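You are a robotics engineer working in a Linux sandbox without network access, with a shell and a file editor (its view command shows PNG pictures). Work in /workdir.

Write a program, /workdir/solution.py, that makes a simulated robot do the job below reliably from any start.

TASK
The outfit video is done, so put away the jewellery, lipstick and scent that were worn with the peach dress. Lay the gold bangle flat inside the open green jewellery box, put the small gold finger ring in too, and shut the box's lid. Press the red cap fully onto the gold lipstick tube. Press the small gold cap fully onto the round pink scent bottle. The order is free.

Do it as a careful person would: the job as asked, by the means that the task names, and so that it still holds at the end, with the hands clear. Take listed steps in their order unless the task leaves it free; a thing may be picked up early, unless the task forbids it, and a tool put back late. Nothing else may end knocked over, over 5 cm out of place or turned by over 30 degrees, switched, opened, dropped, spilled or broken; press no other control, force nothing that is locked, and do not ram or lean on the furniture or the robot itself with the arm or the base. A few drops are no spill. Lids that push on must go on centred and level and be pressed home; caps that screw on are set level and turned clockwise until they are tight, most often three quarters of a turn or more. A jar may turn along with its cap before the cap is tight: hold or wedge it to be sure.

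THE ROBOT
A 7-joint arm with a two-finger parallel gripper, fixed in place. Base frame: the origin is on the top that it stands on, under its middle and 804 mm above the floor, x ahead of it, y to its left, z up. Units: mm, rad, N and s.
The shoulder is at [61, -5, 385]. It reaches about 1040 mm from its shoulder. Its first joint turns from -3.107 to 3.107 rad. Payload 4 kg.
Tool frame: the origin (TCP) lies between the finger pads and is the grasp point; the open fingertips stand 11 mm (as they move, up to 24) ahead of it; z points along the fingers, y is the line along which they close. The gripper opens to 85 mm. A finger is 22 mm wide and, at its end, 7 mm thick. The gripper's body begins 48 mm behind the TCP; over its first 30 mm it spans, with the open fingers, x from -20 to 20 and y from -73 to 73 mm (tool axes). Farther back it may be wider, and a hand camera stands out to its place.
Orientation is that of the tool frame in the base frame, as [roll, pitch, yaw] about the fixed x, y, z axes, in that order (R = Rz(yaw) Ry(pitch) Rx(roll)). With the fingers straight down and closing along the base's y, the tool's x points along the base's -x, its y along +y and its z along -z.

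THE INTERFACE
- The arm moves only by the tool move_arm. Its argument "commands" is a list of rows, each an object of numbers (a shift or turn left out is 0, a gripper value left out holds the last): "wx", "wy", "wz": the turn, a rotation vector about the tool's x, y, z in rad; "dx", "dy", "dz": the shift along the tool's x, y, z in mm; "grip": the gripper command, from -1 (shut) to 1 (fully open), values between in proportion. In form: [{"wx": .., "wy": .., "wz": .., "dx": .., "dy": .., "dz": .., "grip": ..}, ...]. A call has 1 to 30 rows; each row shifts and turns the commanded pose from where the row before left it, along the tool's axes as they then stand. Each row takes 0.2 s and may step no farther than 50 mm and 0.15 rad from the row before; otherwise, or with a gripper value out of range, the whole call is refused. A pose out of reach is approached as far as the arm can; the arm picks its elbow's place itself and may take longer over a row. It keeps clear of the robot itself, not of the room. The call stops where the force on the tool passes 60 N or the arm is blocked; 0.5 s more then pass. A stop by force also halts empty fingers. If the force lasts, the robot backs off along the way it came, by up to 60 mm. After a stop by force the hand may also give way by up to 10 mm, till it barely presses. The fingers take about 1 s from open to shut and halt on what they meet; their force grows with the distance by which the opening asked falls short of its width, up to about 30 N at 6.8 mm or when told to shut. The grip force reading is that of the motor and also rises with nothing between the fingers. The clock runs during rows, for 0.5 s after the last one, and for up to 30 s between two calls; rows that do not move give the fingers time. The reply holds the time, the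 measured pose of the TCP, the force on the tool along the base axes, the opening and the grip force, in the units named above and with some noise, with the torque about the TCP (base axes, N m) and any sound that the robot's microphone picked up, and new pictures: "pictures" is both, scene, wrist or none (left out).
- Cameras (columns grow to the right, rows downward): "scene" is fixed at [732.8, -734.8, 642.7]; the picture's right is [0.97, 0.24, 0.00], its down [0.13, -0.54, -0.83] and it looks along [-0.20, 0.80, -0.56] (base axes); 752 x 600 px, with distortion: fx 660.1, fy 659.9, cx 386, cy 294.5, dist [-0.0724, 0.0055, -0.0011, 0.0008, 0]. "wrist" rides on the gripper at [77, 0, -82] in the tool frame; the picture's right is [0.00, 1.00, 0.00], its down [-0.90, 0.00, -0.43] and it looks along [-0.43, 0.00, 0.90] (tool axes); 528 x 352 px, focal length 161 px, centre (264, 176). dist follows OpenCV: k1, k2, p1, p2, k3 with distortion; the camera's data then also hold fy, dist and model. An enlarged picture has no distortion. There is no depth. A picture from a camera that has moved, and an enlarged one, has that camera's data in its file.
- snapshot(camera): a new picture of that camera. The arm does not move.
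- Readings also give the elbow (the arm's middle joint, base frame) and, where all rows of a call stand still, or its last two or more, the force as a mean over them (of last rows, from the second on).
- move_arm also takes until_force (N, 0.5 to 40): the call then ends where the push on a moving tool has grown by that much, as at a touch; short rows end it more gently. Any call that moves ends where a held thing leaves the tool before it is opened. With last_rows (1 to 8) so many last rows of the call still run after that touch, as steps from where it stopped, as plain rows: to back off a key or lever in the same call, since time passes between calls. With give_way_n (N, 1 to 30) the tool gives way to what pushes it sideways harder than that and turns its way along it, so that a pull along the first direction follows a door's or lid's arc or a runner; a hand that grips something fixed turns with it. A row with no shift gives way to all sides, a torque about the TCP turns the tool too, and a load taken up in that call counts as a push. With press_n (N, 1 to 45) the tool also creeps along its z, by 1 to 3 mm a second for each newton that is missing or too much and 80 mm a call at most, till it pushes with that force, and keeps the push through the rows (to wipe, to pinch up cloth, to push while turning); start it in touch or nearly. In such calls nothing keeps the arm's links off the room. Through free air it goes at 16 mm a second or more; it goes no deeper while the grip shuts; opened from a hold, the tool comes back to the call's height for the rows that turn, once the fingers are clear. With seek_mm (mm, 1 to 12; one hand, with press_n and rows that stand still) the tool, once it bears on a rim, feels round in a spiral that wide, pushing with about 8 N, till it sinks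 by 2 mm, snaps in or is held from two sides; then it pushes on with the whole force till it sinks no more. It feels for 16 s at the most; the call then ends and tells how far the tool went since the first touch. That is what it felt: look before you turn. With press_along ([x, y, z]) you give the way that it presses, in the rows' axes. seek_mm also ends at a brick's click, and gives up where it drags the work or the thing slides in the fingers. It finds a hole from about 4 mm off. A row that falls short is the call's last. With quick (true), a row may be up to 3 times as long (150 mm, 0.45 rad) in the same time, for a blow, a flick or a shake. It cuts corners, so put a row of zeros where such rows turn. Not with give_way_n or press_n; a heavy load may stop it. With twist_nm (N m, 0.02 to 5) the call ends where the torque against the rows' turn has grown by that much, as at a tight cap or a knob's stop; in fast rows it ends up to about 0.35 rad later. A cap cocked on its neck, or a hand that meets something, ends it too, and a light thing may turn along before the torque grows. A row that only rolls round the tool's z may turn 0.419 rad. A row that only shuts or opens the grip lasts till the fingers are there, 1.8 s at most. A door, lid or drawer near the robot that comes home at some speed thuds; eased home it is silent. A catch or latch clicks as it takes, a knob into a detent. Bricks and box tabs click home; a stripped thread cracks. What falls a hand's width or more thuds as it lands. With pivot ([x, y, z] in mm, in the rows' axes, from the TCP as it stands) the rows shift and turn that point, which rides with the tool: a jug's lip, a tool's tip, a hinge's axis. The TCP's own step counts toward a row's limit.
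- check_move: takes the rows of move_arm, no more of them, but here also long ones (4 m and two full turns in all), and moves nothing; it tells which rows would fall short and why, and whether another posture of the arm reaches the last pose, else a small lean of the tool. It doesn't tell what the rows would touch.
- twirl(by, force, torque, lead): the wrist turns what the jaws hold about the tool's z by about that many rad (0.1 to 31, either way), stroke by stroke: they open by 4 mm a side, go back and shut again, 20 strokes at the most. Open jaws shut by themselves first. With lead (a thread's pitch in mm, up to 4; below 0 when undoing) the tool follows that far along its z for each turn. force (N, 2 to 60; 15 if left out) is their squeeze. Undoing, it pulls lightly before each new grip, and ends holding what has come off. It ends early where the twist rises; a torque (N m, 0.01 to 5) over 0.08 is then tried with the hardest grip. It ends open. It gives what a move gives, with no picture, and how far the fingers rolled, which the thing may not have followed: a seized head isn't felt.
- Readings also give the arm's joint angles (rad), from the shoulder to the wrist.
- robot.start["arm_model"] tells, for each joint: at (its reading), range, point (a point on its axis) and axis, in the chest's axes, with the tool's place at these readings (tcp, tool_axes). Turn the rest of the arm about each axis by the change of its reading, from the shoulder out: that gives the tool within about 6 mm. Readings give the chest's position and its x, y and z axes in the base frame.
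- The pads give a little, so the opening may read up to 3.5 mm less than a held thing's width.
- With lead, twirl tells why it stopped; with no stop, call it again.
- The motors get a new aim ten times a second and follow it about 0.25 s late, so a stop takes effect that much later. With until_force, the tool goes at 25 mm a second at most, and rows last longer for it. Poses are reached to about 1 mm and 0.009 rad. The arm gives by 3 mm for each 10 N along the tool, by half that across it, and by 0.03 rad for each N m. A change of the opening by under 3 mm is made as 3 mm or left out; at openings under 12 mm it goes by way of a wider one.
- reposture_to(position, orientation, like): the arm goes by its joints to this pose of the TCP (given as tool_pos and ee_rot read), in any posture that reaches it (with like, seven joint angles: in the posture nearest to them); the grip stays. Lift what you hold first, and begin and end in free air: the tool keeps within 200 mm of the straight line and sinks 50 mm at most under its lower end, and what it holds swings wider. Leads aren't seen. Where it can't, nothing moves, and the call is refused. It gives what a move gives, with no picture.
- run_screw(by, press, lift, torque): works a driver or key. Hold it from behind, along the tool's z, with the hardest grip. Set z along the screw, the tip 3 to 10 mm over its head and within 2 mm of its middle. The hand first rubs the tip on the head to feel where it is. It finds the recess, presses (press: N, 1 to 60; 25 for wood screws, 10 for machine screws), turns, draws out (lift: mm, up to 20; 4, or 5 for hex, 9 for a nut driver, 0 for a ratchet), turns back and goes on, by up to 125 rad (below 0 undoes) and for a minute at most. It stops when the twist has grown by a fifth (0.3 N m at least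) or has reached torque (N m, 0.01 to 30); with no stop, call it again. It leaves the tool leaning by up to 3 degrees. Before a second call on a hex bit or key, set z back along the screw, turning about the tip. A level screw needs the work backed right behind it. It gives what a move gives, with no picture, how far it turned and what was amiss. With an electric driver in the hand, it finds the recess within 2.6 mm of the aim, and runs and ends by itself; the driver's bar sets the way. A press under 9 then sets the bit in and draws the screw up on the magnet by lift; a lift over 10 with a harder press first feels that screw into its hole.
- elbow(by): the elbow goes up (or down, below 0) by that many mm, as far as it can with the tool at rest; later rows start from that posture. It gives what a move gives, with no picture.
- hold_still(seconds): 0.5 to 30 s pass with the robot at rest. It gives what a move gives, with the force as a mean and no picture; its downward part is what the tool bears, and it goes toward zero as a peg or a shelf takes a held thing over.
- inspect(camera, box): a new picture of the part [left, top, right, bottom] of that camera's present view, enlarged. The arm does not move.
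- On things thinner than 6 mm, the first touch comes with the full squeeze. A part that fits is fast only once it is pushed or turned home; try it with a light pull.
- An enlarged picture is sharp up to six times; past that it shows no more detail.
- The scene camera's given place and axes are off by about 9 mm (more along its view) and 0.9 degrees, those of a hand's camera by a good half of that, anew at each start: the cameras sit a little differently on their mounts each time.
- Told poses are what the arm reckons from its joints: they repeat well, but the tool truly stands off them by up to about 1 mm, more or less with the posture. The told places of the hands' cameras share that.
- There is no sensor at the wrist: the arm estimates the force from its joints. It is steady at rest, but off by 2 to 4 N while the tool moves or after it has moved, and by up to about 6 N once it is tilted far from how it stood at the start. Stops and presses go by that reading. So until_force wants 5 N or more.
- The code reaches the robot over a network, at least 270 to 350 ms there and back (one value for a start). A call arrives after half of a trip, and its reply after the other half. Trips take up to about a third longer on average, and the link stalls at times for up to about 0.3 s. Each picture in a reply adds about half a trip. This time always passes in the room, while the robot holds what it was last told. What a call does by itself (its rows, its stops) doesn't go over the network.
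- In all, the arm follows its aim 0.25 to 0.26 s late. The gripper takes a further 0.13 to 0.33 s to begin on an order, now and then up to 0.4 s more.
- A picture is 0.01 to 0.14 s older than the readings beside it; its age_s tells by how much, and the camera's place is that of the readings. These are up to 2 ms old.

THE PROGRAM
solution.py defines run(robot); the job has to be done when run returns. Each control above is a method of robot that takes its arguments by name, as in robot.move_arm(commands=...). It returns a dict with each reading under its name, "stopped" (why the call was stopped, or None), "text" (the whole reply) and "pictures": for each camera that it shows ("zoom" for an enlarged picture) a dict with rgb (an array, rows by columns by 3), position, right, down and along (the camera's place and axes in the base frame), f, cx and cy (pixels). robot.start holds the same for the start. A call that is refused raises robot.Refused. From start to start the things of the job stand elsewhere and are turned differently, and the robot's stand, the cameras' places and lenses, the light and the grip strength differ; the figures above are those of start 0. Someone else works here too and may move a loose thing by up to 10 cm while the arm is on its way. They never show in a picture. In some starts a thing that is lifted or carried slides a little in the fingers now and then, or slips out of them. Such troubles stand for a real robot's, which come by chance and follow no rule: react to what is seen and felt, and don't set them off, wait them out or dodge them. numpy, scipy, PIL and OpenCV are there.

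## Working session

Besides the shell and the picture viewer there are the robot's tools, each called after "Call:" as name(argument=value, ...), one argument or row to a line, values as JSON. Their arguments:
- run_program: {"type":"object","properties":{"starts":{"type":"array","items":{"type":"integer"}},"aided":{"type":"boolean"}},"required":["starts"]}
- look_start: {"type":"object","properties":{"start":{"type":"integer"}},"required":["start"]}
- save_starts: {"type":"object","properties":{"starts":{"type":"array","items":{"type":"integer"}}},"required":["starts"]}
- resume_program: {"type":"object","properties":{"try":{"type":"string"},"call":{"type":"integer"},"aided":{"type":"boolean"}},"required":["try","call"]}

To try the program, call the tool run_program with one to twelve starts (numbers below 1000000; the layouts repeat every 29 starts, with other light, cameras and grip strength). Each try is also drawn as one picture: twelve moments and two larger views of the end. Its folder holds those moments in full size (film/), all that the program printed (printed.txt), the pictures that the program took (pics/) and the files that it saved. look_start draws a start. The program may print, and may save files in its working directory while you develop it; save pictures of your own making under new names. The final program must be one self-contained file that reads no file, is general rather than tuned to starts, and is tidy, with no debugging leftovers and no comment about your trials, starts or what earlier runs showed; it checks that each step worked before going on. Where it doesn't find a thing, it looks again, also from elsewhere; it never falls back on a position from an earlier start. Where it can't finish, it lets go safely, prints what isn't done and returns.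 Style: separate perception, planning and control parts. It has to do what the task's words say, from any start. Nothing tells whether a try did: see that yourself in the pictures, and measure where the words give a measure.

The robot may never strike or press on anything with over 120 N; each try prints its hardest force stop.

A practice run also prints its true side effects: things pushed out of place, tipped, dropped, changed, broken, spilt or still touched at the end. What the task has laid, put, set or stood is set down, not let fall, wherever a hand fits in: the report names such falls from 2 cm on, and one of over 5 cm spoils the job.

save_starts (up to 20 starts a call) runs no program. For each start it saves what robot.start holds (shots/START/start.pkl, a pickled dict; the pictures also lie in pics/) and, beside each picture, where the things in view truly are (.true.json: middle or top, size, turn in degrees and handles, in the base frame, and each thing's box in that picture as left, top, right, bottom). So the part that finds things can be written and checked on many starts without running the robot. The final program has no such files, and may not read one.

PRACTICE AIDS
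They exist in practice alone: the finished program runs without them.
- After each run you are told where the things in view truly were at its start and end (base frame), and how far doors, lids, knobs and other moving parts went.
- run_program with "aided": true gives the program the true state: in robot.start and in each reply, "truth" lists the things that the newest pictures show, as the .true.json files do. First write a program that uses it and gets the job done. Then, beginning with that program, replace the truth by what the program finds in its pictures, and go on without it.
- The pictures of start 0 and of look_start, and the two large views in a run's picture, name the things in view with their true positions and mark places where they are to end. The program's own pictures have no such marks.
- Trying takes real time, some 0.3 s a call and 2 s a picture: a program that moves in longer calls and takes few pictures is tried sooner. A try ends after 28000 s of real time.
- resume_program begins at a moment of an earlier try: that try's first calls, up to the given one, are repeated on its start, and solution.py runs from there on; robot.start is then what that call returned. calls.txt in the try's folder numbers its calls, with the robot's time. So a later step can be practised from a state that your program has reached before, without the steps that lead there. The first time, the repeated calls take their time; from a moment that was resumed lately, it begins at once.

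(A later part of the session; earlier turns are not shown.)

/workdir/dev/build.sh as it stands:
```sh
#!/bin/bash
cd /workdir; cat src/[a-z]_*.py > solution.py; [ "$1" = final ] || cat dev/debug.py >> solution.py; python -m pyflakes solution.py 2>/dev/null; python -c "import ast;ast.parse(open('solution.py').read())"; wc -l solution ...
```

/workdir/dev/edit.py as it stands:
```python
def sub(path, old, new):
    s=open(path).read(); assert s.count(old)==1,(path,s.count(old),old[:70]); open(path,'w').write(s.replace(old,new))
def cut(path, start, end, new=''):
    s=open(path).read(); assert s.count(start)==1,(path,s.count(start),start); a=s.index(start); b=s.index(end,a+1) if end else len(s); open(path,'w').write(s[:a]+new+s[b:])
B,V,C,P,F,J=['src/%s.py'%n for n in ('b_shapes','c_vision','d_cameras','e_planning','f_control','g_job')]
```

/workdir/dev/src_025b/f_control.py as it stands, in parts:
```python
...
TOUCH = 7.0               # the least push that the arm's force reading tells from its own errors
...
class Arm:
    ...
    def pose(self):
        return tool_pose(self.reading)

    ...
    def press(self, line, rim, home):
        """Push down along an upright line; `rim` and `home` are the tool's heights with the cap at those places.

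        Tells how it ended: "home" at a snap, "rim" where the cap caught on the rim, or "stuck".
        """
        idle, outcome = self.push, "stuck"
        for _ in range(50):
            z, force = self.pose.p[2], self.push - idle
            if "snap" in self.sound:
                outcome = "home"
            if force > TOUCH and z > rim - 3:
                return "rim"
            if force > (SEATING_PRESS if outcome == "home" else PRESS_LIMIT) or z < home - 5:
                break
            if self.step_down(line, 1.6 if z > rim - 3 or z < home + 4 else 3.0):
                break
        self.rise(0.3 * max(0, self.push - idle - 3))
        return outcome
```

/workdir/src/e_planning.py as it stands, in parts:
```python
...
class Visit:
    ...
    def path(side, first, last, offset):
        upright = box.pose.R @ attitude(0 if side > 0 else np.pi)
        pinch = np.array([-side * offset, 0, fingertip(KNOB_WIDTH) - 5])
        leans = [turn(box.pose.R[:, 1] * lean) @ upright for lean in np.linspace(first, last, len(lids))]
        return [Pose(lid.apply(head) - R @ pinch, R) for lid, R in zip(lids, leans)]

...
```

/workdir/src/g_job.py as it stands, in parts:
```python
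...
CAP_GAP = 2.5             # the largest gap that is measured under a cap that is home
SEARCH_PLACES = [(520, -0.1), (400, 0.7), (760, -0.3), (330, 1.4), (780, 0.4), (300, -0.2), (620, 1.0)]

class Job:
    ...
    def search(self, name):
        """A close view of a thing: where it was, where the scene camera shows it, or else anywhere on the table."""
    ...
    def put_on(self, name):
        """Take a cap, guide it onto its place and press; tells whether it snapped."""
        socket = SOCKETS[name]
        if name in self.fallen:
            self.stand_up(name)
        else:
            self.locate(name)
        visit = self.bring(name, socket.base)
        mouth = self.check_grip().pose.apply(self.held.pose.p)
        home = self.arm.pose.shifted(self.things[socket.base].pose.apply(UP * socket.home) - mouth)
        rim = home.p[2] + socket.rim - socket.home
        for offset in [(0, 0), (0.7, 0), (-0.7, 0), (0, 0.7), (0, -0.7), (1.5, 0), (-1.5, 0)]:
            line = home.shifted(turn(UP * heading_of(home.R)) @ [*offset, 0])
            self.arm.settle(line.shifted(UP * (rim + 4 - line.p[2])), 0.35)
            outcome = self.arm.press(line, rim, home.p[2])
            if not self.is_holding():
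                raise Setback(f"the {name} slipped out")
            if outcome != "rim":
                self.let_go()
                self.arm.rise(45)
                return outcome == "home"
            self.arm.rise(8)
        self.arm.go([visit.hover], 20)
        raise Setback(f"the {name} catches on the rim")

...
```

```bash
cd /workdir && cat src/e_planning.py
```

```text
# ======================================================================================
# Planning
# ======================================================================================

SHOULDER = np.array([60.0, 0.0, 385.0])
UPPER_ARM, FOREARM, WRIST_TO_TCP = 420.8, 314.4, 309.5
STAND = [(ORIGIN, np.array([-135.0, -140.0, -10.0]), np.array([130.0, 265.0, 102.0])),
         (ORIGIN, np.array([-70.0, -70.0, 0.0]), np.array([125.0, 70.0, 450.0])),
         (ORIGIN, np.array([-115.0, 135.0, 0.0]), np.array([-15.0, 235.0, 1200.0]))]
EASY_DISTANCE = 480.0     # from the arm's axis; there the hand can turn and lean every way
CLUTTER_HEIGHT = 80.0     # what else lies about on the table is taken to be lower than this
DRAWING_OPENING = 22      # keeps the other fingertip clear of the ring while one is hooked into it
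SPINS = np.radians(np.arange(0, 360, 15))


def attitude(heading, tilt=0.0):
    """Fingers down with the camera toward `heading`, then leaned so that they point that way by `tilt`."""
    return turn(UP * heading) @ turn([0, -tilt, 0]) @ np.diag([1.0, -1.0, -1.0])


def heading_of(R):
    return np.arctan2(R[0, 1], -R[1, 1])


def azimuth(point):
    return np.arctan2(point[1] - SHOULDER[1], point[0] - SHOULDER[0])


def table_place(distance, angle, z):
    """The place at a distance and an azimuth from the arm's upright axis."""
    return SHOULDER * [1, 1, 0] + distance * bearing(angle) + UP * z


def wrist_of(pose):
    return pose.p - WRIST_TO_TCP * pose.R[:, 2]


def elbow_of(pose):
    """About where the arm puts its elbow: up, and leaning the way that the hand leans."""
    reach = wrist_of(pose) - SHOULDER
    along = 0.5 + (UPPER_ARM ** 2 - FOREARM ** 2) / (2 * reach @ reach)
    out = 0.7 * UP - pose.R[:, 2]
    out -= reach * (out @ reach) / (reach @ reach)
    return SHOULDER + along * reach + out * np.sqrt(max(0, UPPER_ARM ** 2 - along ** 2 * (reach @ reach)) / (out @ out))


def twist_of(pose):
    """How far the hand is turned from having its camera on the side away from the robot."""
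    return wrap(heading_of(pose.R) - azimuth(wrist_of(pose)))


def stretch(pose):
    """How near the arm is to its limits of reach at a pose: 0 when at ease, infinite beyond them."""
    wrist = wrist_of(pose)
    span, out = np.linalg.norm(wrist - SHOULDER), flat_distance(wrist, SHOULDER)
    if not 260 < span < 722 or out < 200:
        return np.inf
    bend = np.arccos((FOREARM ** 2 + span ** 2 - UPPER_ARM ** 2) / (2 * FOREARM * span))
    slope, outward = np.arctan2(wrist[2] - SHOULDER[2], out) - bend, bearing(azimuth(wrist))
    along, under = (pose.R[:, 2] @ (outward * np.cos(a) + UP * np.sin(a)) for a in (slope, slope - np.pi / 2))
    if along < np.cos(1.9):
        return np.inf
    # A wrist that straightens may flip over, and so may the shoulder under a wrist that comes near its axis.
    flipping = 2.5 * max(0, 0.45 - under) + (max(0, 260 - out) / 40) ** 2
    return (max(0, span - 660) / 45) ** 2 + (max(0, 300 - span) / 30) ** 2 + flipping


def strain(pose):
    """The cost of working at a pose."""
    twist = abs(twist_of(pose))
    return stretch(pose) + 0.15 * twist ** 2 + 4 * max(0, twist - 2.55) if twist < 2.88 else np.inf


class Room:
    """What the hand has to keep clear of: the table, blocks that stand for things, and unknown clutter.

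    It also keeps the hand from the poses in `failures`, so that a second try goes another way.
    """

    def __init__(self, table, blocks, clutter=(), failures=(), places=()):
        self.table, self.failures = table, failures
        self.blocks = [(frame @ level((low + high) / 2), (high - low) / 2) for frame, low, high in blocks]
        self.clutter = cKDTree(clutter) if len(clutter) else None
        self.azimuths = [azimuth(place) for place in places]

    @classmethod
    def among(cls, table, things, clutter=(), failures=()):
        blocks = [part for thing in things for part in thing.blocks()]
        return cls(table, STAND + blocks, clutter, failures, [thing.middle for thing in things])

    def sway(self, pose):
        """The cost of an elbow that swings out beside all the things, to where walls and shelves may be."""
        elbow, known = elbow_of(pose), [azimuth(pose.p), *self.azimuths]
        beyond = np.clip(max(min(known) - azimuth(elbow), azimuth(elbow) - max(known)), 0, np.pi / 2)
        return (max(0, flat_distance(elbow, SHOULDER) * np.sin(beyond) - 40) / 35) ** 2

    def gaps(self, points):
        """For each of a stack of point sets its distance from the nearest block, up to 30."""
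        cloud = points.reshape(-1, 3)
        low, high, gaps = cloud.min(0), cloud.max(0), np.full(len(cloud), 30.0)
        for frame, half in self.blocks:
            extent = np.abs(frame.R) @ half + 30
            if np.all((frame.p + extent > low) & (frame.p - extent < high)):
                near = np.flatnonzero(cloud[:, 2] < frame.p[2] + extent[2])
                beyond = np.abs(frame.local(cloud[near])) - half
                x, y, z = beyond.T
                outside = np.sqrt(np.maximum(x, 0) ** 2 + np.maximum(y, 0) ** 2 + np.maximum(z, 0) ** 2)
                gaps[near] = np.minimum(gaps[near], outside)
        return gaps.reshape(points.shape[:-1]).min(-1)

    def risk(self, poses, body, wanted=14.0):
        """The cost of bringing the body to these poses; infinite if it would touch something."""
        pose = poses[0]
        first = pose.apply(body)
        if first[:, 2].min() < self.table - 1.5 or self.gaps(first) < 1.0:
            return np.inf
        gap = self.gaps(np.array([each.apply(body) for each in poses])).min()
        if gap < 1.0:
            return np.inf
        low = first[first[:, 2] < self.table + CLUTTER_HEIGHT]
        crowding = 0.0
        if self.clutter is not None and len(low):
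            crowding = np.mean(np.clip(1 - self.clutter.query(low[:, :2])[0] / 25, 0, 1) ** 2)
        headroom = first[body[:, 2] < -50, 2].min() - self.table
        repeats = sum(max(0, 1 - np.linalg.norm(failure.p - pose.p) / 100 - angle_between(failure.R, pose.R) / 0.6)
                      for failure in self.failures)
        tightness = max(0, 1 - gap / wanted) ** 2 + max(0, 1 - headroom / 35) ** 2
        return 4 * tightness + 8 * crowding + repeats + self.sway(pose)


def cheapest(options, surcharge):
    """Of (cost, option) pairs the one whose cost and surcharge are least: (total, option)."""
    best = (np.inf, None)
    for cost, option in sorted(options, key=lambda pair: pair[0]):
        if cost >= best[0]:
            break
        total = cost + surcharge(option)
        if total < best[0]:
            best = (total, option)
    return best


def between(start, goal, step):
    """Poses along the straight way from one pose to another, without the first."""
    swing = Rotation.from_matrix(goal.R @ start.R.T).as_rotvec()
    count = max(1, int(np.ceil(max(np.linalg.norm(goal.p - start.p) / step, np.linalg.norm(swing) / 0.13))))
    return [Pose(start.p + share * (goal.p - start.p), turn(share * swing) @ start.R)
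            for share in np.arange(1, count + 1) / count]


def sweep(start, twist, goal, way, turning, leaning):
    """Poses that take the hand round the robot by the places in `way`; `turning` and `leaning` time its turns."""
    def lean(pose):
        return attitude(heading_of(pose.R)).T @ pose.R

    def heading(pose, twist):
        return twist + wrap(azimuth(wrist_of(pose)) - azimuth(pose.p))

    stops = [start.p, *way, goal.p]
    marks = np.cumsum([0] + [flat_distance(a, b) + 1 for a, b in zip(stops, stops[1:])])
    distances, angles = [flat_distance(stop, SHOULDER) for stop in stops], [azimuth(stop) for stop in stops]
    first, last = heading(start, twist), heading(goal, twist_of(goal))
    swing = Rotation.from_matrix(lean(start).T @ lean(goal)).as_rotvec()
    length, turns = np.hypot(marks[-1], goal.p[2] - start.p[2]), abs(last - first) + np.linalg.norm(swing)
    count = int(length / 30 + turns / 0.13) + 1
    poses = []
    for share in np.arange(1, count + 1) / count:
        distance, angle = (np.interp(share * marks[-1], marks, values) for values in (distances, angles))
        turned, leaned = (np.interp(share, timing, (0, 1)) for timing in (turning, leaning))
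        R = attitude(angle + first + turned * (last - first)) @ lean(start) @ turn(leaned * swing)
        poses.append(Pose(table_place(distance, angle, start.p[2] + share * (goal.p[2] - start.p[2])), R))
    return poses


def outside(box, points):
    """How far each point lies beside the box, seen from above."""
    return np.linalg.norm(np.maximum(np.abs(box.pose.local(points)[..., :2]) - BOX_HALF, 0), axis=-1)


def ways_round(box, start, goal, room):
    """(cost, places passed) of the best ways round the box; they stay among the things, so over the table."""
    among = cv2.convexHull(np.float32([start, goal, *(frame.p for frame, _ in room.blocks)])[:, :2].copy())
    ways = [[]]
    for margin in (45, 80, 120):
        corners = box.pose.apply(np.array([(1, 1, 0), (1, -1, 0), (-1, -1, 0), (-1, 1, 0)]) * [*BOX_HALF + margin, 0])
        ways += [[corners[(first + step * k) % 4] for k in range(count)]
                 for first in range(4) for step, count in ((1, 1), (1, 2), (-1, 2))]
    options = []
    for way in ways:
        stops = [start, *way, goal]
        if not way or outside(box, np.linspace(stops[:-1], stops[1:], 12)).min() > 0:
            extra = sum(map(flat_distance, stops, stops[1:])) - flat_distance(start, goal)
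            astray = max(-cv2.pointPolygonTest(among, stop[:2].tolist(), True) for stop in stops)
            options.append((extra / 200 + max(0, astray - 40) / 30, way))
    return sorted(options, key=lambda pair: pair[0])[:7]


def plan_route(start, twist, goal, body, room, shun=None):
    """A way up from `start`, across above the clutter, and down to `goal`, as low as is safe: (cost, poses).

    It goes round the box `shun` rather than over it, so that nothing can fall into that from a height.
    """
    def raised(pose, height, slanted):
        rise = max(0.0, room.table + height - pose.apply(body)[:, 2].min())
        return pose.shifted(rise * (pose.R[:, 2] / min(pose.R[2, 2], -0.5) if slanted else UP))

    def build(height, slanted, *manner):
        top, far = raised(start, height, slanted), raised(goal, height, slanted)
        return between(start, top, 15), sweep(top, twist, far, *manner), between(far, goal, 15)

    def surcharge(option):
        up, across, down = build(*option)
        effort = max(stretch(pose) for pose in across + down) + min(max(stretch(pose) for pose in up), 3.0)
        if effort == np.inf:
            return np.inf
        points = np.array([pose.apply(body) for pose in up + across + down])
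        gaps = room.gaps(points)
        wanted = np.concatenate([np.full(len(up), ends[0]), np.full(len(across), 20), np.full(len(down), ends[1])])
        if np.any(gaps < np.minimum(1.0, wanted - 0.5)):
            return np.inf
        sag = max(0.0, room.table + CLUTTER_HEIGHT - points[len(up):len(up) + len(across), :, 2].min())
        sway = max(0, max(map(room.sway, across[::2])) - max(room.sway(start), room.sway(goal)))
        cost = 0.2 * effort + sway + sag / 5 + np.max(np.minimum(wanted, 20) - gaps).clip(0) / 3
        if shun:
            margins = outside(shun, points[:, body[:, 2] > 15].mean(1))
            cost += max(0, min(30, margins[0], margins[-1]) - margins.min()) / 4
        return cost

    ends = room.gaps(np.array([start.apply(body), goal.apply(body)]))
    ways = ways_round(shun, start.p, goal.p, room) if shun else [(0, [])]
    ways.append((3, [table_place(EASY_DISTANCE, (azimuth(start.p) + azimuth(goal.p)) / 2, 0)]))
    timings = {(0, 1): 0, (0, 0.4): 0.15, (0.6, 1): 0.15}
    options = [(extra + rise / (45 if shun else 80) + 0.2 * slanted + timings[turning] + timings[leaning],
                (CLUTTER_HEIGHT + 6 + rise, slanted, way, turning, leaning))
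               for rise, slanted, (extra, way), turning, leaning
               in itertools.product((0, 30, 65, 110, 160), (False, True), ways, timings, timings)]
    cost, option = cheapest(options, surcharge)
    if option is None:
        return cost, None
    up, across, down = build(*option)
    return cost, [up[-1], *across, down[-1]]


def plan_views(point, distance, shifts, seat, body, room, like=None, slant=0.38, avoid=()):
    """Poses, `shifts` apart sideways, from which the hand camera sees a point past the fingers.

    They keep to the orientation `like`, or else look at about `slant` from the vertical; and they keep
    the camera away from the places in `avoid`.
    """
    sight = turn([0, -0.2, 0]) @ UP
    tilts = np.radians(np.arange(-30, 61, 10))
    attitudes = [attitude(azimuth(point) + spin, tilt) for spin in SPINS[::2] for tilt in tilts]
    options = []
    for R in attitudes + ([] if like is None else [like]):
        ray = R @ sight
        for extra in (0, 30, 60, 100):
            eye = point - (distance + extra) * ray
            poses = [Pose(eye + shift * R[:, 1] - R @ seat.p, R) for shift in shifts]
            if like is None:
                off = 3 * abs(np.arccos(-ray[2]) - slant) + 0.5 * abs(twist_of(poses[0]))
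            else:
                off = 3 * angle_between(R, like)
            stale = sum(max(0, 4 - np.linalg.norm(eye - place) / 40) for place in avoid)
            options.append((max(map(strain, poses)) + off + stale + extra / 60, poses))

    def surcharge(poses):
        if min(pose.apply(body)[:, 2].min() for pose in poses) < room.table + CLUTTER_HEIGHT + 5:
            return np.inf
        lines = np.linspace(point, [pose.apply(seat.p) for pose in poses], 40)[5:]
        wanted = np.minimum(15, np.linalg.norm(lines[:, 0] - point, axis=1) / 4)
        return room.risk(poses, body, 30) + 8 * max(0, 1 - np.min(room.gaps(lines) / wanted)) ** 2

    _, poses = cheapest(options, surcharge)
    if poses is None:
        raise Setback("there is no place to look from")
    return poses


def calibration_poses(point, seat, room):
    """Poses that show a point to the hand camera from many sides and in many parts of its picture."""
    poses = []
    for twist, tilt, seen_at in [(-1.7, 0, (10, 0, 200)), (-1.7, 0, (40, 0, 330)), (0, 0, (40, 0, 330)),
                                 (1.7, 0, (40, 0, 330)), (1.7, 0, (10, 0, 200)), (0, 0, (10, 0, 190)),
                                 (0, 0, (110, 90, 200)), (0, 0, (110, -90, 200)), (0, 0.45, (0, 0, 220)),
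                                 (0, -0.25, (110, 0, 190)), (-0.9, 0.3, (60, 0, 230)), (0.9, 0.3, (60, 0, 230))]:
        R = attitude(azimuth(point) + twist, tilt)
        for rise in (0, 50):
            pose = Pose(point - R @ seen_at + UP * rise, R)
            line = np.linspace(point + UP * 25, pose.apply(seat.p), 40)
            if strain(pose) + room.risk([pose], hand_points(30), 30) < 4 and room.gaps(line) > 10:
                poses.append(pose)
                break
    return poses


@dataclass(frozen=True)
class Hold:
    """How a thing is gripped."""
    width: float          # between the pads
    opening: float        # to go round the thing
    height: float         # of the pads' lowest corner above the thing's foot
    sides: tuple          # how far beside the thing's middle the grip may lie
    tilts: tuple          # in degrees
    tilt_cost: float
    slides: tuple = ()    # how far off the pads' middle an upright grip may also lie


HOLDS = {BANGLE: Hold(5.6, 22, 0.2, (-32.2, 32.2), (0, 8, -8, 16, -16, 24, 32), 10.0),
         RING: Hold(24.4, 38, 0.2, (0,), (0, 4, -4, 8, -8, 12, -12, 16, -16, 20, -20, 26), 35.0, (-6, 6)),
         RED_CAP: Hold(19.2, 35, 13.0, (0,), tuple(range(-20, 71, 5)), 1.5),
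         GOLD_CAP: Hold(21.0, 37, 5.0, (0,), tuple(range(-20, 71, 5)), 1.5)}


def low_corner(tilt, opening):
    """The point between the fingertips' lowest corners, in the frame of a tool that leans by `tilt`."""
    return np.array([-PAD_HALF if tilt >= 0 else PAD_HALF, 0, fingertip(opening)])


def grips_for(name):
    """(cost, pose of the tool in the thing's frame) for each way to hold a thing."""
    hold, grips = HOLDS[name], []
    for tilt, side in itertools.product(np.radians(hold.tilts), hold.sides):
        R, corner = attitude(0, tilt), low_corner(tilt, hold.width)
        # A leaning pad reaches low only near its corner, so the thing is taken nearer to that.
        if name in SOCKETS:
            ahead = PAD_HALF * np.cos(2 * tilt)
        else:
            ahead = min(PAD_HALF, 0.19 * Thing(name, ORIGIN).height / max(abs(np.tan(tilt)), 1e-3))
        grip = Pose(np.array([np.sign(corner[0]) * ahead, side, hold.height]) - R @ corner, R)
        grips.append((hold.tilt_cost * abs(tilt), grip))
        grips += [(abs(slide) / 4, grip.shifted([slide, 0, 0])) for slide in hold.slides if tilt == 0]
    return grips


@dataclass(frozen=True)
class Visit:
    """A pose at which the hand works, and the one above it from which it comes and to which it returns."""
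    pose: Pose
    hover: Pose

    def shifted(self, by):
        return Visit(self.pose.shifted(by), self.hover.shifted(by))

    def shaft(self):
        """Poses on the way out, and on past the hover."""
        way = self.hover.p - self.pose.p
        return [self.pose.shifted(share * way) for share in (0, 0.2, 0.4, 0.6, 0.8, 1, 1.4, 1.8)]


def plan_visit(spots, grip, body, room, rise, slanted=False, entry=None):
    """The best Visit that has the tool at `grip` on a round thing at one of the (cost, pose) spots: (cost, visit).

    The hand leaves straight up or, if `slanted`, also along its fingers. It is best if the hand can also
    stand at the offset `entry` from the hover.
    """
    options = []
    for (cost, spot), spun in itertools.product(spots, [level(np.zeros(3), spin) @ grip for spin in SPINS]):
        pose = spot @ spun
        if pose.R[2, 2] < -0.25:
            for extra, way in [(0, UP), (0.1, -pose.R[:, 2])][:1 + slanted]:
                visit = Visit(pose, pose.shifted(way * rise))
                effort = max(strain(pose), strain(visit.hover)) + 5 * abs(pose.R[2, 1])
                entering = 0 if entry is None else 0.5 * min(strain(visit.hover.shifted(entry)), 4)
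                options.append((cost + extra + effort + entering, visit))
    return cheapest(options, lambda visit: room.risk(visit.shaft(), body))


def gripping_body(name):
    """Points of the hand that goes round a thing and closes on it."""
    shut = hand_points(round(HOLDS[name].width))
    return np.vstack([hand_points(HOLDS[name].opening), shut[shut[:, 2] > 0]])


def carried_body(name, grip):
    """Points of the hand, opened enough to let go, and of the thing that it holds at `grip`."""
    return np.vstack([hand_points(release_opening(name)), grip.local(Thing(name, ORIGIN).points()[::3])])


def release_opening(name):
    return max(15, round(HOLDS[name].width + 8))


def plan_placing(name, grip, origin, spots, room):
    """The best (cost, Visit) that puts a thing, held at `grip` and brought from `origin`, at one of the spots."""
    if name in SOCKETS:
        return plan_visit(spots, grip, carried_body(name, grip), room, 22 + SOCKETS[name].rim - SOCKETS[name].home)
    spot = spots[0][1]
    entry = 140 * np.sign(spot.local(origin)[1]) * spot.R[:, 1]
    return plan_visit(spots, grip, carried_body(name, grip), room, BOX_HEIGHT - BOX_FLOOR + 4, entry=entry)


def plan_transfer(thing, room, spots, room_at_spots):
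    """The Visits that pick a thing up and, in the same grip, put it at one of the spots; None if there are none."""
    visits = {}

    def surcharge(grip):
        body = gripping_body(thing.name)
        cost, pick = plan_visit([(0, thing.pose)], grip, body, room, thing.height + 15, slanted=True)
        more, put = plan_placing(thing.name, grip, thing.middle, spots, room_at_spots) if pick else (0, None)
        visits[id(grip)] = pick, put
        return cost + more

    _, grip = cheapest(grips_for(thing.name), surcharge)
    return grip and visits[id(grip)]


def plan_drawing(ring, room):
    """How a leaning fingertip, hooked into the ring, draws it to where upright fingers can grip it: (Visit, way).

    None if that is not needed, or not possible.
    """
    upright = [(cost, grip) for cost, grip in grips_for(RING) if grip.R[2, 2] < -np.cos(0.1)]
    body, core = hand_points(DRAWING_OPENING), ring.middle + lathe((ring.radius - 4, 0))

    @lru_cache(maxsize=None)
    def unease(*way):
        spot = ring.pose.shifted(way)
        return min(plan_visit([(cost, spot)], grip, gripping_body(RING), room, 19)[0] for cost, grip in upright)

    def surcharge(drawing):
        visit, way = drawing
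        if room.gaps(np.linspace(core, core + way, 20)).min() < 0.5:
            return np.inf
        cost = room.risk([*visit.shaft(), visit.pose.shifted(way / 2), visit.pose.shifted(way)], body)
        if cost == np.inf:
            return cost
        track = np.linspace(ring.middle, ring.middle + way, 7)[2:, :2]
        margin = room.clutter.query(track)[0].min() if room.clutter else np.inf    # the table's edge counts as clutter
        return cost + max(0, 35 - margin) / 3 + unease(*way)

    as_it_lies = unease(0, 0, 0)
    if as_it_lies <= 6:
        return None
    options = []
    for tilt, side, spin in itertools.product(np.radians((30, -30, 42, -42, 52, 60)), (-1, 1), SPINS):
        R = attitude(spin + np.pi * (tilt > 0), tilt)
        hook = low_corner(tilt, DRAWING_OPENING) + [0, side * (DRAWING_OPENING / 2 + 3.5), 0]
        pose = Pose(ring.pose.p + 2 * bearing(spin) - R @ hook, R)
        visit = Visit(pose, pose.shifted(15 * (UP - R[:, 2])))
        for way in np.outer((20, 30, 45, 65, 90, 130), bearing(spin)):
            effort = np.linalg.norm(way) / 20 + abs(tilt) + strain(pose) + strain(pose.shifted(way))
            options.append((effort, (visit, way)))
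    cost, drawing = cheapest(options, surcharge)
    return drawing if cost < as_it_lies else None


def plan_pushing(cap, room):
    """The Visit at which the shut fingertips bear on the top of a cap."""
    visits = []
    for tilt in np.radians(np.arange(0, 61, 10)):
        R = attitude(0, tilt)
        grip = Pose(UP * cap.height - R @ [-PAD_HALF * (tilt > 0), 0, fingertip(0)], R)
        cost, visit = plan_visit([(0, cap.pose)], grip, hand_points(0), room, 20)
        visits.append((cost + 3 * tilt, visit))
    _, visit = min(visits, key=lambda pair: pair[0])
    if visit is None:
        raise Setback(f"the hand cannot get onto the {cap.name}")
    return visit


def gate_offsets(hover, body, box):
    """Level shifts that take the fingertips and what they hold from over the box to beside it, away from the lid."""
    tips = hover.apply(body[body[:, 2] > 15])
    ways = [box.pose.R @ bearing(angle) for angle in np.radians(np.arange(80, 281, 20))]
    return [way * next(d for d in range(0, 400, 5) if outside(box, tips + d * way).min() > 12) for way in ways]


def plan_lookout(hover, offsets, start, wish, body, room):
    """A pose at one of the offsets from a hover, from which the hand can come in; `wish` adds to a pose's cost."""
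    def surcharge(pose):
        cost = room.risk([pose, pose.shifted(UP * 30)], body) + room.risk(between(pose, hover, 10), body, 4)
        return cost + wish(pose) if cost < np.inf else cost

    poses = [hover.shifted(offset) for offset in offsets]
    options = [(strain(pose) + (flat_distance(start.p, pose.p) + flat_distance(pose.p, hover.p)) / 200, pose)
               for pose in poses]
    return cheapest(options, surcharge)[1] or hover


def plan_righting(cap, room, spots, steps=3):
    """The next move that brings a fallen cap toward standing on its mouth: (cost, (pick, put)).

    One grip turns it by a quarter at the most, or only takes it to where the arm has the room for that.
    """
    hold = HOLDS[cap.name]
    body, fingers = hand_points(hold.opening), hand_points(round(hold.width))

    def visit(pose):
        return Visit(pose, pose.shifted(UP * 35))

    def effort(pose):
        return max(strain(pose), strain(visit(pose).hover))

    def moves(tilt):
        """The pick at this lean, and the ways to put the cap down again."""
        picks = []
        for heading in headings:
            R = attitude(heading, tilt)
            pose = Pose(cap.middle - R[:, 2] * (fingertip(hold.width) - 5), R)
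            pose = pose.shifted(UP * max(0, room.table + 1.5 - pose.apply(fingers)[:, 2].min()))
            picks.append((effort(pose) + 0.5 * abs(tilt), pose))
        cost, pick = cheapest(picks, lambda pose: room.risk(visit(pose).shaft(), body))
        if pick is None:
            return
        held = replace(cap, pose=pick.inverse() @ cap.pose)
        for lean, spot, heading in itertools.product((tilt - np.pi / 2, tilt, tilt + np.pi / 2), spots, SPINS[::2]):
            R = attitude(heading, lean)
            upward = round((R @ held.axis)[2])
            if -0.6 < lean < 1.1 and upward >= max(cap.axis[2] - 0.1, 2 - steps):
                pose = Pose(spot - R @ held.middle, R)
                lowest = pose.apply(np.vstack([fingers, held.points()]))[:, 2].min()
                pose = pose.shifted(UP * (room.table - lowest))
                way = flat_distance(spot, cap.middle) / 200
                yield cost + effort(pose) + way + 4 * (1 - upward), (pick, pose, replace(cap, pose=pose @ held.pose))

    def surcharge(move):
        _, put, laid = move
        cost = room.risk(visit(put).shaft(), body)
        if laid.axis[2] < 0.7 and cost < np.inf:
            cost += plan_righting(laid, room, [laid.middle], 1 - round(laid.axis[2]))[0] / 2
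        return cost

    # A cap that is as long as it is wide can also be taken by its ends.
    quarters = np.array((0, 1, 2, 3) if abs(cap.height - hold.width) < 2 else (0, 2))
    headings = SPINS if abs(cap.axis[2]) > 0.7 else np.arctan2(cap.axis[1], cap.axis[0]) + np.pi / 2 * quarters
    options = [move for tilt in np.radians((-33, 0, 20, 40, 57)) for move in moves(tilt)]
    cost, move = cheapest(options, surcharge)
    return cost, move and (visit(move[0]), visit(move[1]))


def floor_spots(box, other=None):
    """(cost, pose) of places on the box's floor; best in the middle, or round or within the `other` hoop."""
    if other is None:
        options = [(abs(x) / 40 + abs(y) / 25, x, y) for x in (-4, 0) for y in range(-21, 22, 7)]
    else:
        centre = np.clip(box.pose.local(other.middle)[:2], (-8, -20), (4, 20))
        options = [(np.hypot(x, y) / 4, *(centre + (x, y))) for x in (-8, -4, 0) for y in (-8, -4, 0, 4, 8)]
    return [(cost, box.pose @ level((x, y, BOX_FLOOR))) for cost, x, y in options]


def lies_in(thing, box):
    """Whether a hoop lies on the box's floor, and flat if it is the bangle."""
    is_between_walls = np.all(np.abs(box.pose.local(thing.middle)[:2]) < (BOX_INNER_HALF + BOX_HALF) / 2)
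    top = box.pose.local(thing.points())[:, 2].max() - BOX_FLOOR
    return bool(is_between_walls and top < (13 if thing.name == BANGLE else 30))


def plan_closing(box, room):
    """Poses that take the lid from open to shut by its knob; the first is the one above the knob."""
    head = KNOB + UP * 10.5
    lids = [replace(box, lid=angle).lid_pose for angle in np.linspace(box.lid, 0, 21)]
    slab = Room(0, [(ORIGIN, *box.blocks()[-2][1:])])

    def path(side, first, last, offset):
        upright = box.pose.R @ attitude(0 if side > 0 else np.pi)
        pinch = np.array([-side * offset, 0, fingertip(KNOB_WIDTH) - 5])
        leans = [turn(box.pose.R[:, 1] * lean) @ upright for lean in np.linspace(first, last, len(lids))]
        return [Pose(lid.apply(head) - R @ pinch, R) for lid, R in zip(lids, leans)]

    def surcharge(poses):
        fingers = np.array([lid.local(pose.apply(hand_points(KNOB_WIDTH))) for lid, pose in zip(lids, poses)])
        gap = slab.gaps(fingers).min()
        return np.inf if gap < 0.5 else max(0, 2.5 - gap) + room.risk(poses[::2], hand_points(KNOB_WIDTH + 16))

    options, first_leans, last_leans = [], (0.45, 0.3, 0.15, 0.07, 0), (0, -0.15, -0.3, 0.15)
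    for side, first, last, offset in itertools.product((1, -1), first_leans, last_leans, (5, 7)):
        poses = path(side, min(first, box.lid), last, offset)
        options.append((max(map(strain, poses[::4])) + 2 * abs(last) - first + 0.3 * (side < 0) + offset / 5, poses))
    _, poses = cheapest(options, surcharge)
    if poses is None:
        raise Setback("the hand cannot follow the lid")
    return [poses[0].shifted(-45 * poses[0].R[:, 2]), *poses]
```

```bash
cd /workdir && cat > dev/rims.py <<'EOF'
import re,sys,glob
import numpy as np
for d in sorted(sum([glob.glob(p) for p in sys.argv[1:]],[])):
    L=open(d+'/log.txt').read().split('\n'); out=[]; cur=None; last=None
    for l in L:
        m=re.search(r'#(\d+) t \S+ rows \d+ \S* +F? ?\[([^\]]*)\] \[([^\]]*)\] f \[([^\]]*)\]',l)
        if m:
            row=[np.array(eval('['+m.group(k)+']')) for k in (2,3,4)]
            if cur is not None: cur.append(row)
            last=row
        if l.startswith('> put_on'): out.append(l[2:])
        if l.startswith('> press'): cur=[last]
        if l.startswith('< press'):
            z=np.array([r[0][2] for r in cur]); dz=-np.diff(z)
            k=min(len(cur)-1,2)
            stall=int(np.sum((dz[:8]<0.6)))
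            out.append('   %s start %s at2 %s at3 %s stall %d pitch %.2f yaw %.2f  z %s'%(l[8:],cur[0][0][:2],cur[k][0][:2],cur[min(3,len(cur)-1)][0][:2],stall,cur[0][1][1],cur[0][1][2],(z[:8]-z[0]).round(1))); cur=None
    if any('rim' in o or re.search('stall [1-9]',o) for o in out): print(d); print('\n'.join(out))
EOF
python dev/rims.py 'runs/02[3-8]_start*' | cut -c1-190 | grep -v "^put_on.*XX" | head -150
```

```text
runs/023_start30
put_on red cap #163 cpu 23
   home start [290.6 195.4] at2 [291.2 194.7] at3 [291.1 195.4] stall 0 pitch 0.26 yaw 1.57  z [  0.   -1.6  -4.   -5.1  -6.2  -7.8 -11.  -14. ]
put_on gold cap #216 cpu 26
   home start [823.9 414.5] at2 [823.2 414.3] at3 [823.2 414.5] stall 1 pitch -0.61 yaw 0.53  z [  0.   -0.9  -3.5  -4.7  -6.2  -8.6 -10.5 -14.7]
runs/023_start32
put_on red cap #155 cpu 20
   home start [296.7 224.6] at2 [297.5 225.6] at3 [297.1 224.8] stall 0 pitch 0.25 yaw 0.78  z [  0.   -2.   -3.3  -4.8  -6.5  -7.8 -10.8 -14.1]
put_on gold cap #204 cpu 21
   home start [ 905.6 -324.6] at2 [ 905.8 -323.7] at3 [ 904.8 -325.1] stall 1 pitch -0.70 yaw -0.26  z [  0.   -0.6  -2.9  -4.1  -6.2  -7.6 -11.2 -14. ]
runs/023_start33
put_on red cap #162 cpu 29
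   home start [298.2 252.2] at2 [298.4 252.2] at3 [298.9 252.7] stall 0 pitch 0.17 yaw 0.78  z [  0.   -0.9  -2.6  -3.4  -6.1  -8.4 -12.  -15.1]
put_on gold cap #216 cpu 30
   home start [ 864.8 -303.9] at2 [ 864.4 -304. ] at3 [ 865.3 -304. ] stall 1 pitch -0.61 yaw -0.52  z [  0.   -2.3  -3.5  -5.3  -6.1  -9.5 -13.3 -14.9]
runs/023_start37
put_on red cap #160 cpu 41
   rim start [945.5  90.2] at2 [946.3  90.3] at3 [945.4  90. ] stall 5 pitch -0.79 yaw 0.00  z [ 0.  -0.8 -2.2 -3.4 -3.6 -3.7 -3.6 -3.6]
   home start [945.8  90.2] at2 [945.9  89.5] at3 [946.6  90.2] stall 0 pitch -0.79 yaw -0.00  z [  0.   -0.9  -2.4  -4.5  -5.2  -7.4 -10.7 -13.7]
put_on gold cap #229 cpu 43
   home start [309.   80.1] at2 [308.4  81. ] at3 [309.4  79.8] stall 0 pitch 0.34 yaw -0.26  z [  0.   -1.7  -3.3  -4.9  -6.7  -8.2 -10.9 -13.6]
runs/023_start44
put_on red cap #169 cpu 66
put_on red cap #192 cpu 67
   rim start [824.8  22.2] at2 [824.4  22.9] at3 [824.6  21.9] stall 4 pitch -0.78 yaw 1.04  z [ 0.  -1.7 -3.2 -5.2 -5.5 -5.6 -5.6 -5.7]
   home start [824.6  22.7] at2 [824.7  22.9] at3 [824.6  22.3] stall 0 pitch -0.77 yaw 1.04  z [  0.   -2.3  -3.4  -6.3  -6.9  -9.3 -12.1 -14.2]
put_on gold cap #326 cpu 75
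   home start [470.1  54.1] at2 [470.3  54.1] at3 [470.3  52.9] stall 0 pitch 0.35 yaw -0.52  z [  0.   -2.6  -3.6  -5.8  -6.8  -8.9 -11.7 -14.8]
runs/023_start51
put_on red cap #161 cpu 50
   home start [349.8  10.7] at2 [349.8  10.5] at3 [349.7  10.5] stall 0 pitch 0.34 yaw -1.05  z [  0.   -1.   -3.3  -4.4  -6.2  -7.8 -10.5 -14.2]
put_on gold cap #212 cpu 52
   home start [ 880.  -479.8] at2 [ 879.6 -480.3] at3 [ 879.8 -479.3] stall 1 pitch -0.87 yaw -0.52  z [  0.    0.1  -1.3  -3.5  -4.5  -6.9  -9.3 -12.8]
runs/023_start52
put_on red cap #151 cpu 26
   home start [451.1 256.3] at2 [451.  256.2] at3 [451. 256.] stall 0 pitch 0.17 yaw -0.79  z [  0.   -2.4  -3.4  -5.3  -7.6  -9.6 -13.3 -15.5]
put_on gold cap #201 cpu 30
   home start [ 649. -177.] at2 [ 649.1 -177.2] at3 [ 648.7 -177.2] stall 1 pitch -0.53 yaw -1.56  z [  0.   -1.4  -3.8  -4.6  -6.1  -8.6 -10.7 -14.4]
runs/024_start101
put_on red cap #178 cpu 57
   rim start [156.5 334.4] at2 [156.2 333.3] at3 [156.3 334.4] stall 2 pitch 0.35 yaw 0.26  z [ 0.  -1.1 -3.3 -4.  -4.2 -4.4]
   home start [156.9 334. ] at2 [157.  334.2] at3 [157.2 334.3] stall 0 pitch 0.35 yaw 0.26  z [  0.   -1.   -2.6  -4.5  -5.7  -7.2 -10.7 -13.8]
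put_on gold cap #241 cpu 58
   home start [ 654.9 -251.1] at2 [ 655.1 -251.2] at3 [ 654.4 -251. ] stall 0 pitch -0.27 yaw -0.52  z [  0.   -1.8  -2.5  -4.6  -6.   -7.8 -10.8 -13.7]
runs/024_start102
put_on red cap #186 cpu 71
   rim start [823.3  21.7] at2 [823.  22.] at3 [822.2  20.7] stall 5 pitch -0.78 yaw 1.06  z [ 0.  -0.9 -3.3 -4.1 -3.7 -4.1 -4.2 -4.3]
   rim start [823.5  21.9] at2 [822.2  22.6] at3 [823.8  21.8] stall 5 pitch -0.80 yaw 1.06  z [ 0.  -1.  -3.1 -3.6 -3.6 -3.8 -3.8 -4. ]
   home start [822.5  20.8] at2 [822.8  19.9] at3 [823.2  21.7] stall 1 pitch -0.79 yaw 1.06  z [  0.   -0.8  -3.   -4.3  -4.4  -5.4  -9.8 -12.3]
put_on gold cap #274 cpu 74
   home start [472.4   5.7] at2 [473.1   5.4] at3 [472.2   5.1] stall 0 pitch 0.36 yaw 0.52  z [  0.   -1.2  -2.7  -4.7  -5.5  -7.1 -11.1 -12.2]
runs/024_start106
put_on red cap #213 cpu 89
   rim start [548.8 121.4] at2 [548.4 121. ] at3 [548.3 121.2] stall 3 pitch 0.10 yaw 0.79  z [ 0.  -1.5 -3.6 -4.7 -5.1 -5.4 -5.5]
   rim start [549.2 122.2] at2 [549.1 121.1] at3 [548.5 121.2] stall 3 pitch 0.09 yaw 0.79  z [ 0.  -1.4 -2.2 -4.5 -5.  -4.9 -5. ]
   home start [547.6 120.8] at2 [547.7 120.6] at3 [547.9 119.8] stall 1 pitch 0.09 yaw 0.79  z [  0.   -1.4  -3.9  -4.5  -7.4  -9.5 -12.9 -15.9]
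put_on gold cap #293 cpu 95
   home start [650.7 -87.5] at2 [650.5 -87.9] at3 [650.9 -87.2] stall 0 pitch -0.52 yaw -1.31  z [  0.   -2.3  -3.3  -5.2  -6.4  -8.4 -11.5 -13.8]
runs/024_start107
put_on red cap #175 cpu 30
   home start [171.2 244.5] at2 [171.7 244.1] at3 [171.8 244.2] stall 1 pitch 0.35 yaw 0.53  z [  0.   -1.7  -2.9  -3.9  -4.1  -8.5 -10.8 -13.6]
put_on gold cap #230 cpu 32
   home start [ 713.  -324.9] at2 [ 712.7 -325.3] at3 [ 713.7 -324.6] stall 0 pitch -0.26 yaw -0.53  z [  0.   -1.9  -3.3  -4.7  -7.   -7.9 -11.6 -14.4]
runs/024_start109
put_on red cap #172 cpu 49
   home start [353.9  17.1] at2 [353.8  17.1] at3 [352.7  17.7] stall 0 pitch 0.26 yaw 0.52  z [  0.   -1.7  -3.1  -4.3  -6.7  -7.8 -11.  -14.1]
put_on gold cap #228 cpu 53
   home start [ 879.3 -480.5] at2 [ 880.1 -480.6] at3 [ 880.1 -479.2] stall 1 pitch -0.87 yaw -0.53  z [  0.   -1.9  -3.1  -5.2  -6.8  -8.3 -11.9 -12.3]
runs/024_start111
put_on red cap #175 cpu 47
   home start [464.4 223.2] at2 [464.3 222.6] at3 [464.6 222.9] stall 0 pitch 0.27 yaw 0.53  z [  0.   -1.2  -2.8  -4.1  -6.1  -7.8 -10.6 -13.9]
put_on gold cap #238 cpu 50
   home start [ 848.6 -316.1] at2 [ 848.5 -316. ] at3 [ 847.3 -316.2] stall 1 pitch -0.52 yaw -0.26  z [  0.   -1.3  -3.4  -4.3  -6.6  -7.7 -11.8 -14.5]
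runs/025_start103
put_on red cap #183 cpu 43
   rim start [304.8 102.3] at2 [305.  101.6] at3 [305.7 102.9] stall 2 pitch 0.35 yaw 0.79  z [ 0.  -1.  -2.4 -4.  -4.2 -4. ]
   rim start [305.1 102.3] at2 [305.4 103.1] at3 [305.7 102. ] stall 2 pitch 0.35 yaw 0.80  z [ 0.  -1.1 -2.6 -4.2 -4.3 -4.6]
   home start [304.8 101.7] at2 [305.  100.7] at3 [304.  101.2] stall 1 pitch 0.35 yaw 0.80  z [  0.   -1.2  -3.   -4.4  -4.9  -7.5 -11.  -13.8]
put_on gold cap #260 cpu 47
   home start [ 681.7 -340.4] at2 [ 681.8 -341.7] at3 [ 683.8 -339.1] stall 1 pitch -0.34 yaw -0.53  z [  0.   -1.3  -2.6  -4.9  -5.9  -6.3  -8.  -11.4]
runs/025_start110
put_on red cap #244 cpu 47
   home start [449.9 258.8] at2 [450.2 259.2] at3 [450.  258.8] stall 0 pitch 0.18 yaw 0.52  z [  0.   -2.7  -3.3  -5.3  -7.1  -8.1 -11.7 -14.7]
put_on gold cap #304 cpu 51
   home start [ 649.4 -180. ] at2 [ 649.8 -180.1] at3 [ 648.1 -181. ] stall 1 pitch -0.52 yaw -1.57  z [  0.   -1.6  -3.1  -4.6  -6.1  -7.5 -10.9 -13.8]
runs/025_start113
put_on red cap #172 cpu 45
   home start [451.  202.7] at2 [451.9 201.8] at3 [451.6 202.6] stall 0 pitch 0.27 yaw 0.78  z [  0.   -1.4  -2.6  -4.5  -5.4  -7.9 -10.8 -14.1]
put_on gold cap #232 cpu 50
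   home start [ 911.8 -299.6] at2 [ 911.3 -300.1] at3 [ 911.2 -299.5] stall 1 pitch -0.70 yaw -0.26  z [  0.   -1.5  -3.3  -5.2  -6.7  -8.1 -11.  -14.8]
runs/025_start116
put_on red cap #181 cpu 27
   rim start [326.4 291.2] at2 [326.1 291.3] at3 [325.2 292.1] stall 2 pitch 0.26 yaw 0.79  z [ 0.  -2.3 -3.3 -4.9 -5.  -5.1]
   home start [324.7 292.3] at2 [325.7 291.4] at3 [326.3 292.3] stall 0 pitch 0.26 yaw 0.80  z [  0.   -2.3  -3.3  -5.4  -6.8  -8.9 -11.4 -15. ]
put_on gold cap #252 cpu 30
put_on gold cap #265 cpu 31
   home start [ 735.5 -200. ] at2 [ 734.7 -200.4] at3 [ 736.2 -200.2] stall 0 pitch -0.44 yaw -1.04  z [  0.   -2.2  -4.1  -5.   -7.3  -9.8 -12.9 -15.1]
runs/025_start119
put_on red cap #176 cpu 23
   rim start [294.8 224.4] at2 [295.2 224. ] at3 [295.4 224. ] stall 3 pitch 0.25 yaw 0.78  z [ 0.  -1.3 -2.8 -3.7 -4.  -4.1 -4.4]
   rim start [295.4 224.5] at2 [295.2 224.5] at3 [296.3 225. ] stall 1 pitch 0.26 yaw 0.79  z [ 0.  -1.6 -3.3 -4.8 -4.9]
   rim start [294.9 223.4] at2 [295.2 223.2] at3 [293.9 223.3] stall 1 pitch 0.25 yaw 0.78  z [ 0.  -1.8 -2.8 -4.5 -5.1 -4.8]
   rim start [294.5 224. ] at2 [295.  224.4] at3 [294.6 224.5] stall 2 pitch 0.26 yaw 0.79  z [ 0.  -1.7 -3.4 -4.5 -5.  -5. ]
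   home start [295.6 223.2] at2 [295.5 223.3] at3 [296.  223.7] stall 0 pitch 0.25 yaw 0.78  z [  0.   -1.1  -3.3  -4.6  -6.5  -8.4 -10.9 -14. ]
put_on gold cap #272 cpu 25
   home start [ 905.6 -325.3] at2 [ 904.6 -325.6] at3 [ 905.9 -324.9] stall 0 pitch -0.70 yaw -0.27  z [  0.   -1.7  -3.8  -5.2  -7.9  -8.9 -12.  -14.8]
runs/028_start124
put_on red cap #241 cpu 62
put_on red cap #270 cpu 63
put_on red cap #284 cpu 66
put_on red cap #296 cpu 68
   rim start [949.3  89.1] at2 [949.1  88.8] at3 [949.3  88.5] stall 5 pitch -0.70 yaw 0.25  z [ 0.  -1.4 -2.9 -2.9 -3.  -3.  -3.  -3. ]
   rim start [949.6  88.5] at2 [949.9  89.5] at3 [949.6  89. ] stall 4 pitch -0.70 yaw 0.26  z [ 0.  -1.2 -2.6 -2.5 -2.6 -2.6 -2.7]
   rim start [948.1  88.8] at2 [949.1  88.2] at3 [948.2  88.3] stall 5 pitch -0.70 yaw 0.25  z [ 0.  -2.1 -2.1 -2.3 -2.3 -2.3 -2.4]
   rim start [949.1  89.7] at2 [948.4  89.9] at3 [949.2  88.9] stall 5 pitch -0.70 yaw 0.25  z [ 0.  -1.6 -3.1 -3.2 -3.2 -3.2 -3.3 -3.4]
   rim start [949.1  87.8] at2 [948.7  87.8] at3 [949.8  88.3] stall 5 pitch -0.70 yaw 0.25  z [ 0.  -2.3 -3.8 -3.8 -4.  -4.1 -4.1 -4.2]
   rim start [949.7  88.7] at2 [950.6  88.2] at3 [950.9  88.7] stall 6 pitch -0.70 yaw 0.25  z [ 0.  -2.3 -3.1 -3.1 -3.  -3.  -3.1 -3.2]
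   rim start [947.8  88.9] at2 [947.2  88.4] at3 [948.3  88.2] stall 6 pitch -0.70 yaw 0.25  z [ 0.  -1.6 -2.9 -3.1 -3.3 -3.3 -3.3 -3.3]
put_on gold cap #497 cpu 78
   home start [311.3  85.7] at2 [311.7  86.4] at3 [310.5  85.9] stall 0 pitch 0.35 yaw 0.53  z [  0.   -1.9  -3.4  -5.6  -6.5  -8.6 -11.2 -14.6]
put_on red cap #553 cpu 80
put_on red cap #591 cpu 88
   rim start [950.1  92.3] at2 [949.8  90.7] at3 [950.2  92.6] stall 5 pitch -0.70 yaw 0.00  z [ 0.  -1.6 -4.2 -5.2 -5.3 -5.4 -5.4 -5.7]
   rim start [950.5  91.3] at2 [951.3  91.8] at3 [950.5  92. ] stall 6 pitch -0.70 yaw -0.00  z [ 0.  -2.8 -4.  -4.5 -4.6 -4.6 -4.7 -4.8]
   rim start [949.1  92.4] at2 [949.5  91.8] at3 [949.8  92.2] stall 5 pitch -0.70 yaw -0.00  z [ 0.  -1.  -2.8 -3.9 -4.4 -4.8 -4.7 -4.8]
   rim start [950.   92.4] at2 [950.4  92.3] at3 [949.9  92.7] stall 5 pitch -0.69 yaw -0.01  z [ 0.  -0.6 -2.4 -4.  -3.9 -4.2 -4.2 -4.5]
   home start [950.   91.1] at2 [949.8  90.9] at3 [949.8  91.1] stall 0 pitch -0.70 yaw -0.01  z [  0.   -2.2  -3.1  -4.8  -6.4  -8.  -11.  -14. ]
runs/028_start128
put_on red cap #172 cpu 64
   home start [191.8 216.9] at2 [192.3 217.6] at3 [191.3 217.4] stall 0 pitch 0.35 yaw 1.05  z [  0.   -1.7  -3.   -5.   -6.3  -7.9 -11.  -13.9]
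put_on gold cap #230 cpu 67
   home start [913.2 415.8] at2 [913.7 415.6] at3 [912.7 415.6] stall 1 pitch -0.87 yaw 0.51  z [  0.   -0.9  -2.5  -4.7  -5.7  -7.7 -11.5 -11.6]
runs/028_start129
put_on red cap #181 cpu 31
   home start [243.  330.9] at2 [243.1 330.6] at3 [243.  330.6] stall 0 pitch 0.26 yaw 0.79  z [  0.   -1.5  -2.9  -4.7  -5.7  -7.8 -10.3 -13.6]
put_on gold cap #238 cpu 33
   home start [ 839.8 -373.9] at2 [ 839.7 -373.1] at3 [ 838.9 -373.8] stall 1 pitch -0.62 yaw -0.53  z [  0.   -1.8  -2.2  -3.6  -6.3  -8.7 -12.2 -13.4]
runs/028_start132
put_on red cap #177 cpu 35
   home start [306.9  99.9] at2 [306.6  99.9] at3 [306.8 100.1] stall 1 pitch 0.34 yaw 0.25  z [  0.   -0.6  -3.   -4.   -5.6  -7.1 -10.4 -13.2]
put_on gold cap #232 cpu 37
   home start [ 682.8 -340. ] at2 [ 683.4 -339.4] at3 [ 683.  -340.9] stall 0 pitch -0.25 yaw -0.52  z [  0.   -0.7  -3.1  -4.2  -6.1  -7.5 -10.8 -14.1]
runs/028_start133
put_on red cap #174 cpu 61
   home start [325.5 192.9] at2 [325.  193.1] at3 [325.2 193.2] stall 1 pitch 0.17 yaw 0.53  z [  0.   -1.6  -3.   -4.3  -4.7  -7.8 -10.8 -13.7]
put_on gold cap #233 cpu 63
put_on gold cap #246 cpu 63
   home start [ 890.5 -338.2] at2 [ 890.3 -338.5] at3 [ 890.7 -338.3] stall 0 pitch -0.78 yaw -0.26  z [  0.   -1.6  -3.   -4.6  -6.   -7.4 -10.6 -14.9]
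```

```bash
cd /workdir && cp -r src dev/src_028 && cat > /tmp/e.py <<'EOF'
import sys; sys.path.insert(0,'dev')
from edit import *
sub(F,'''        idle, outcome = self.push, "stuck"
        for _ in range(50):
            z, force = self.pose.p[2], self.push - idle
            if "snap" in self.sound:
                outcome = "home"
            if force > TOUCH and z > rim - 3:
                return "rim"
''','''        idle, outcome, heights = self.push, "stuck", [np.inf] * 3
        for _ in range(50):
            z, force = self.pose.p[2], self.push - idle
            heights.append(z)
            if "snap" in self.sound:
                outcome = "home"
            if z > rim - 3 and (force > TOUCH or heights[-4] - z < 1.0):
                return "rim"
''')
sub(J,'''        for offset in [(0, 0), (0.7, 0), (-0.7, 0), (0, 0.7), (0, -0.7), (1.5, 0), (-1.5, 0)]:
''','''        for offset in RIM_SEARCH:
''')
sub(J,'''SEARCH_PLACES =''','''RIM_SEARCH = [(0, 0), (0, -0.8), (-0.8, 0), (0.8, 0), (0, 0.8), (-1, -1), (1, -1), (1, 1), (-1, 1),
              (0, -1.7), (-1.7, 0), (1.7, 0), (0, 1.7)]
SEARCH_PLACES =''')
EOF
python /tmp/e.py && dev/build.sh
```

```text
2123 solution.py
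```

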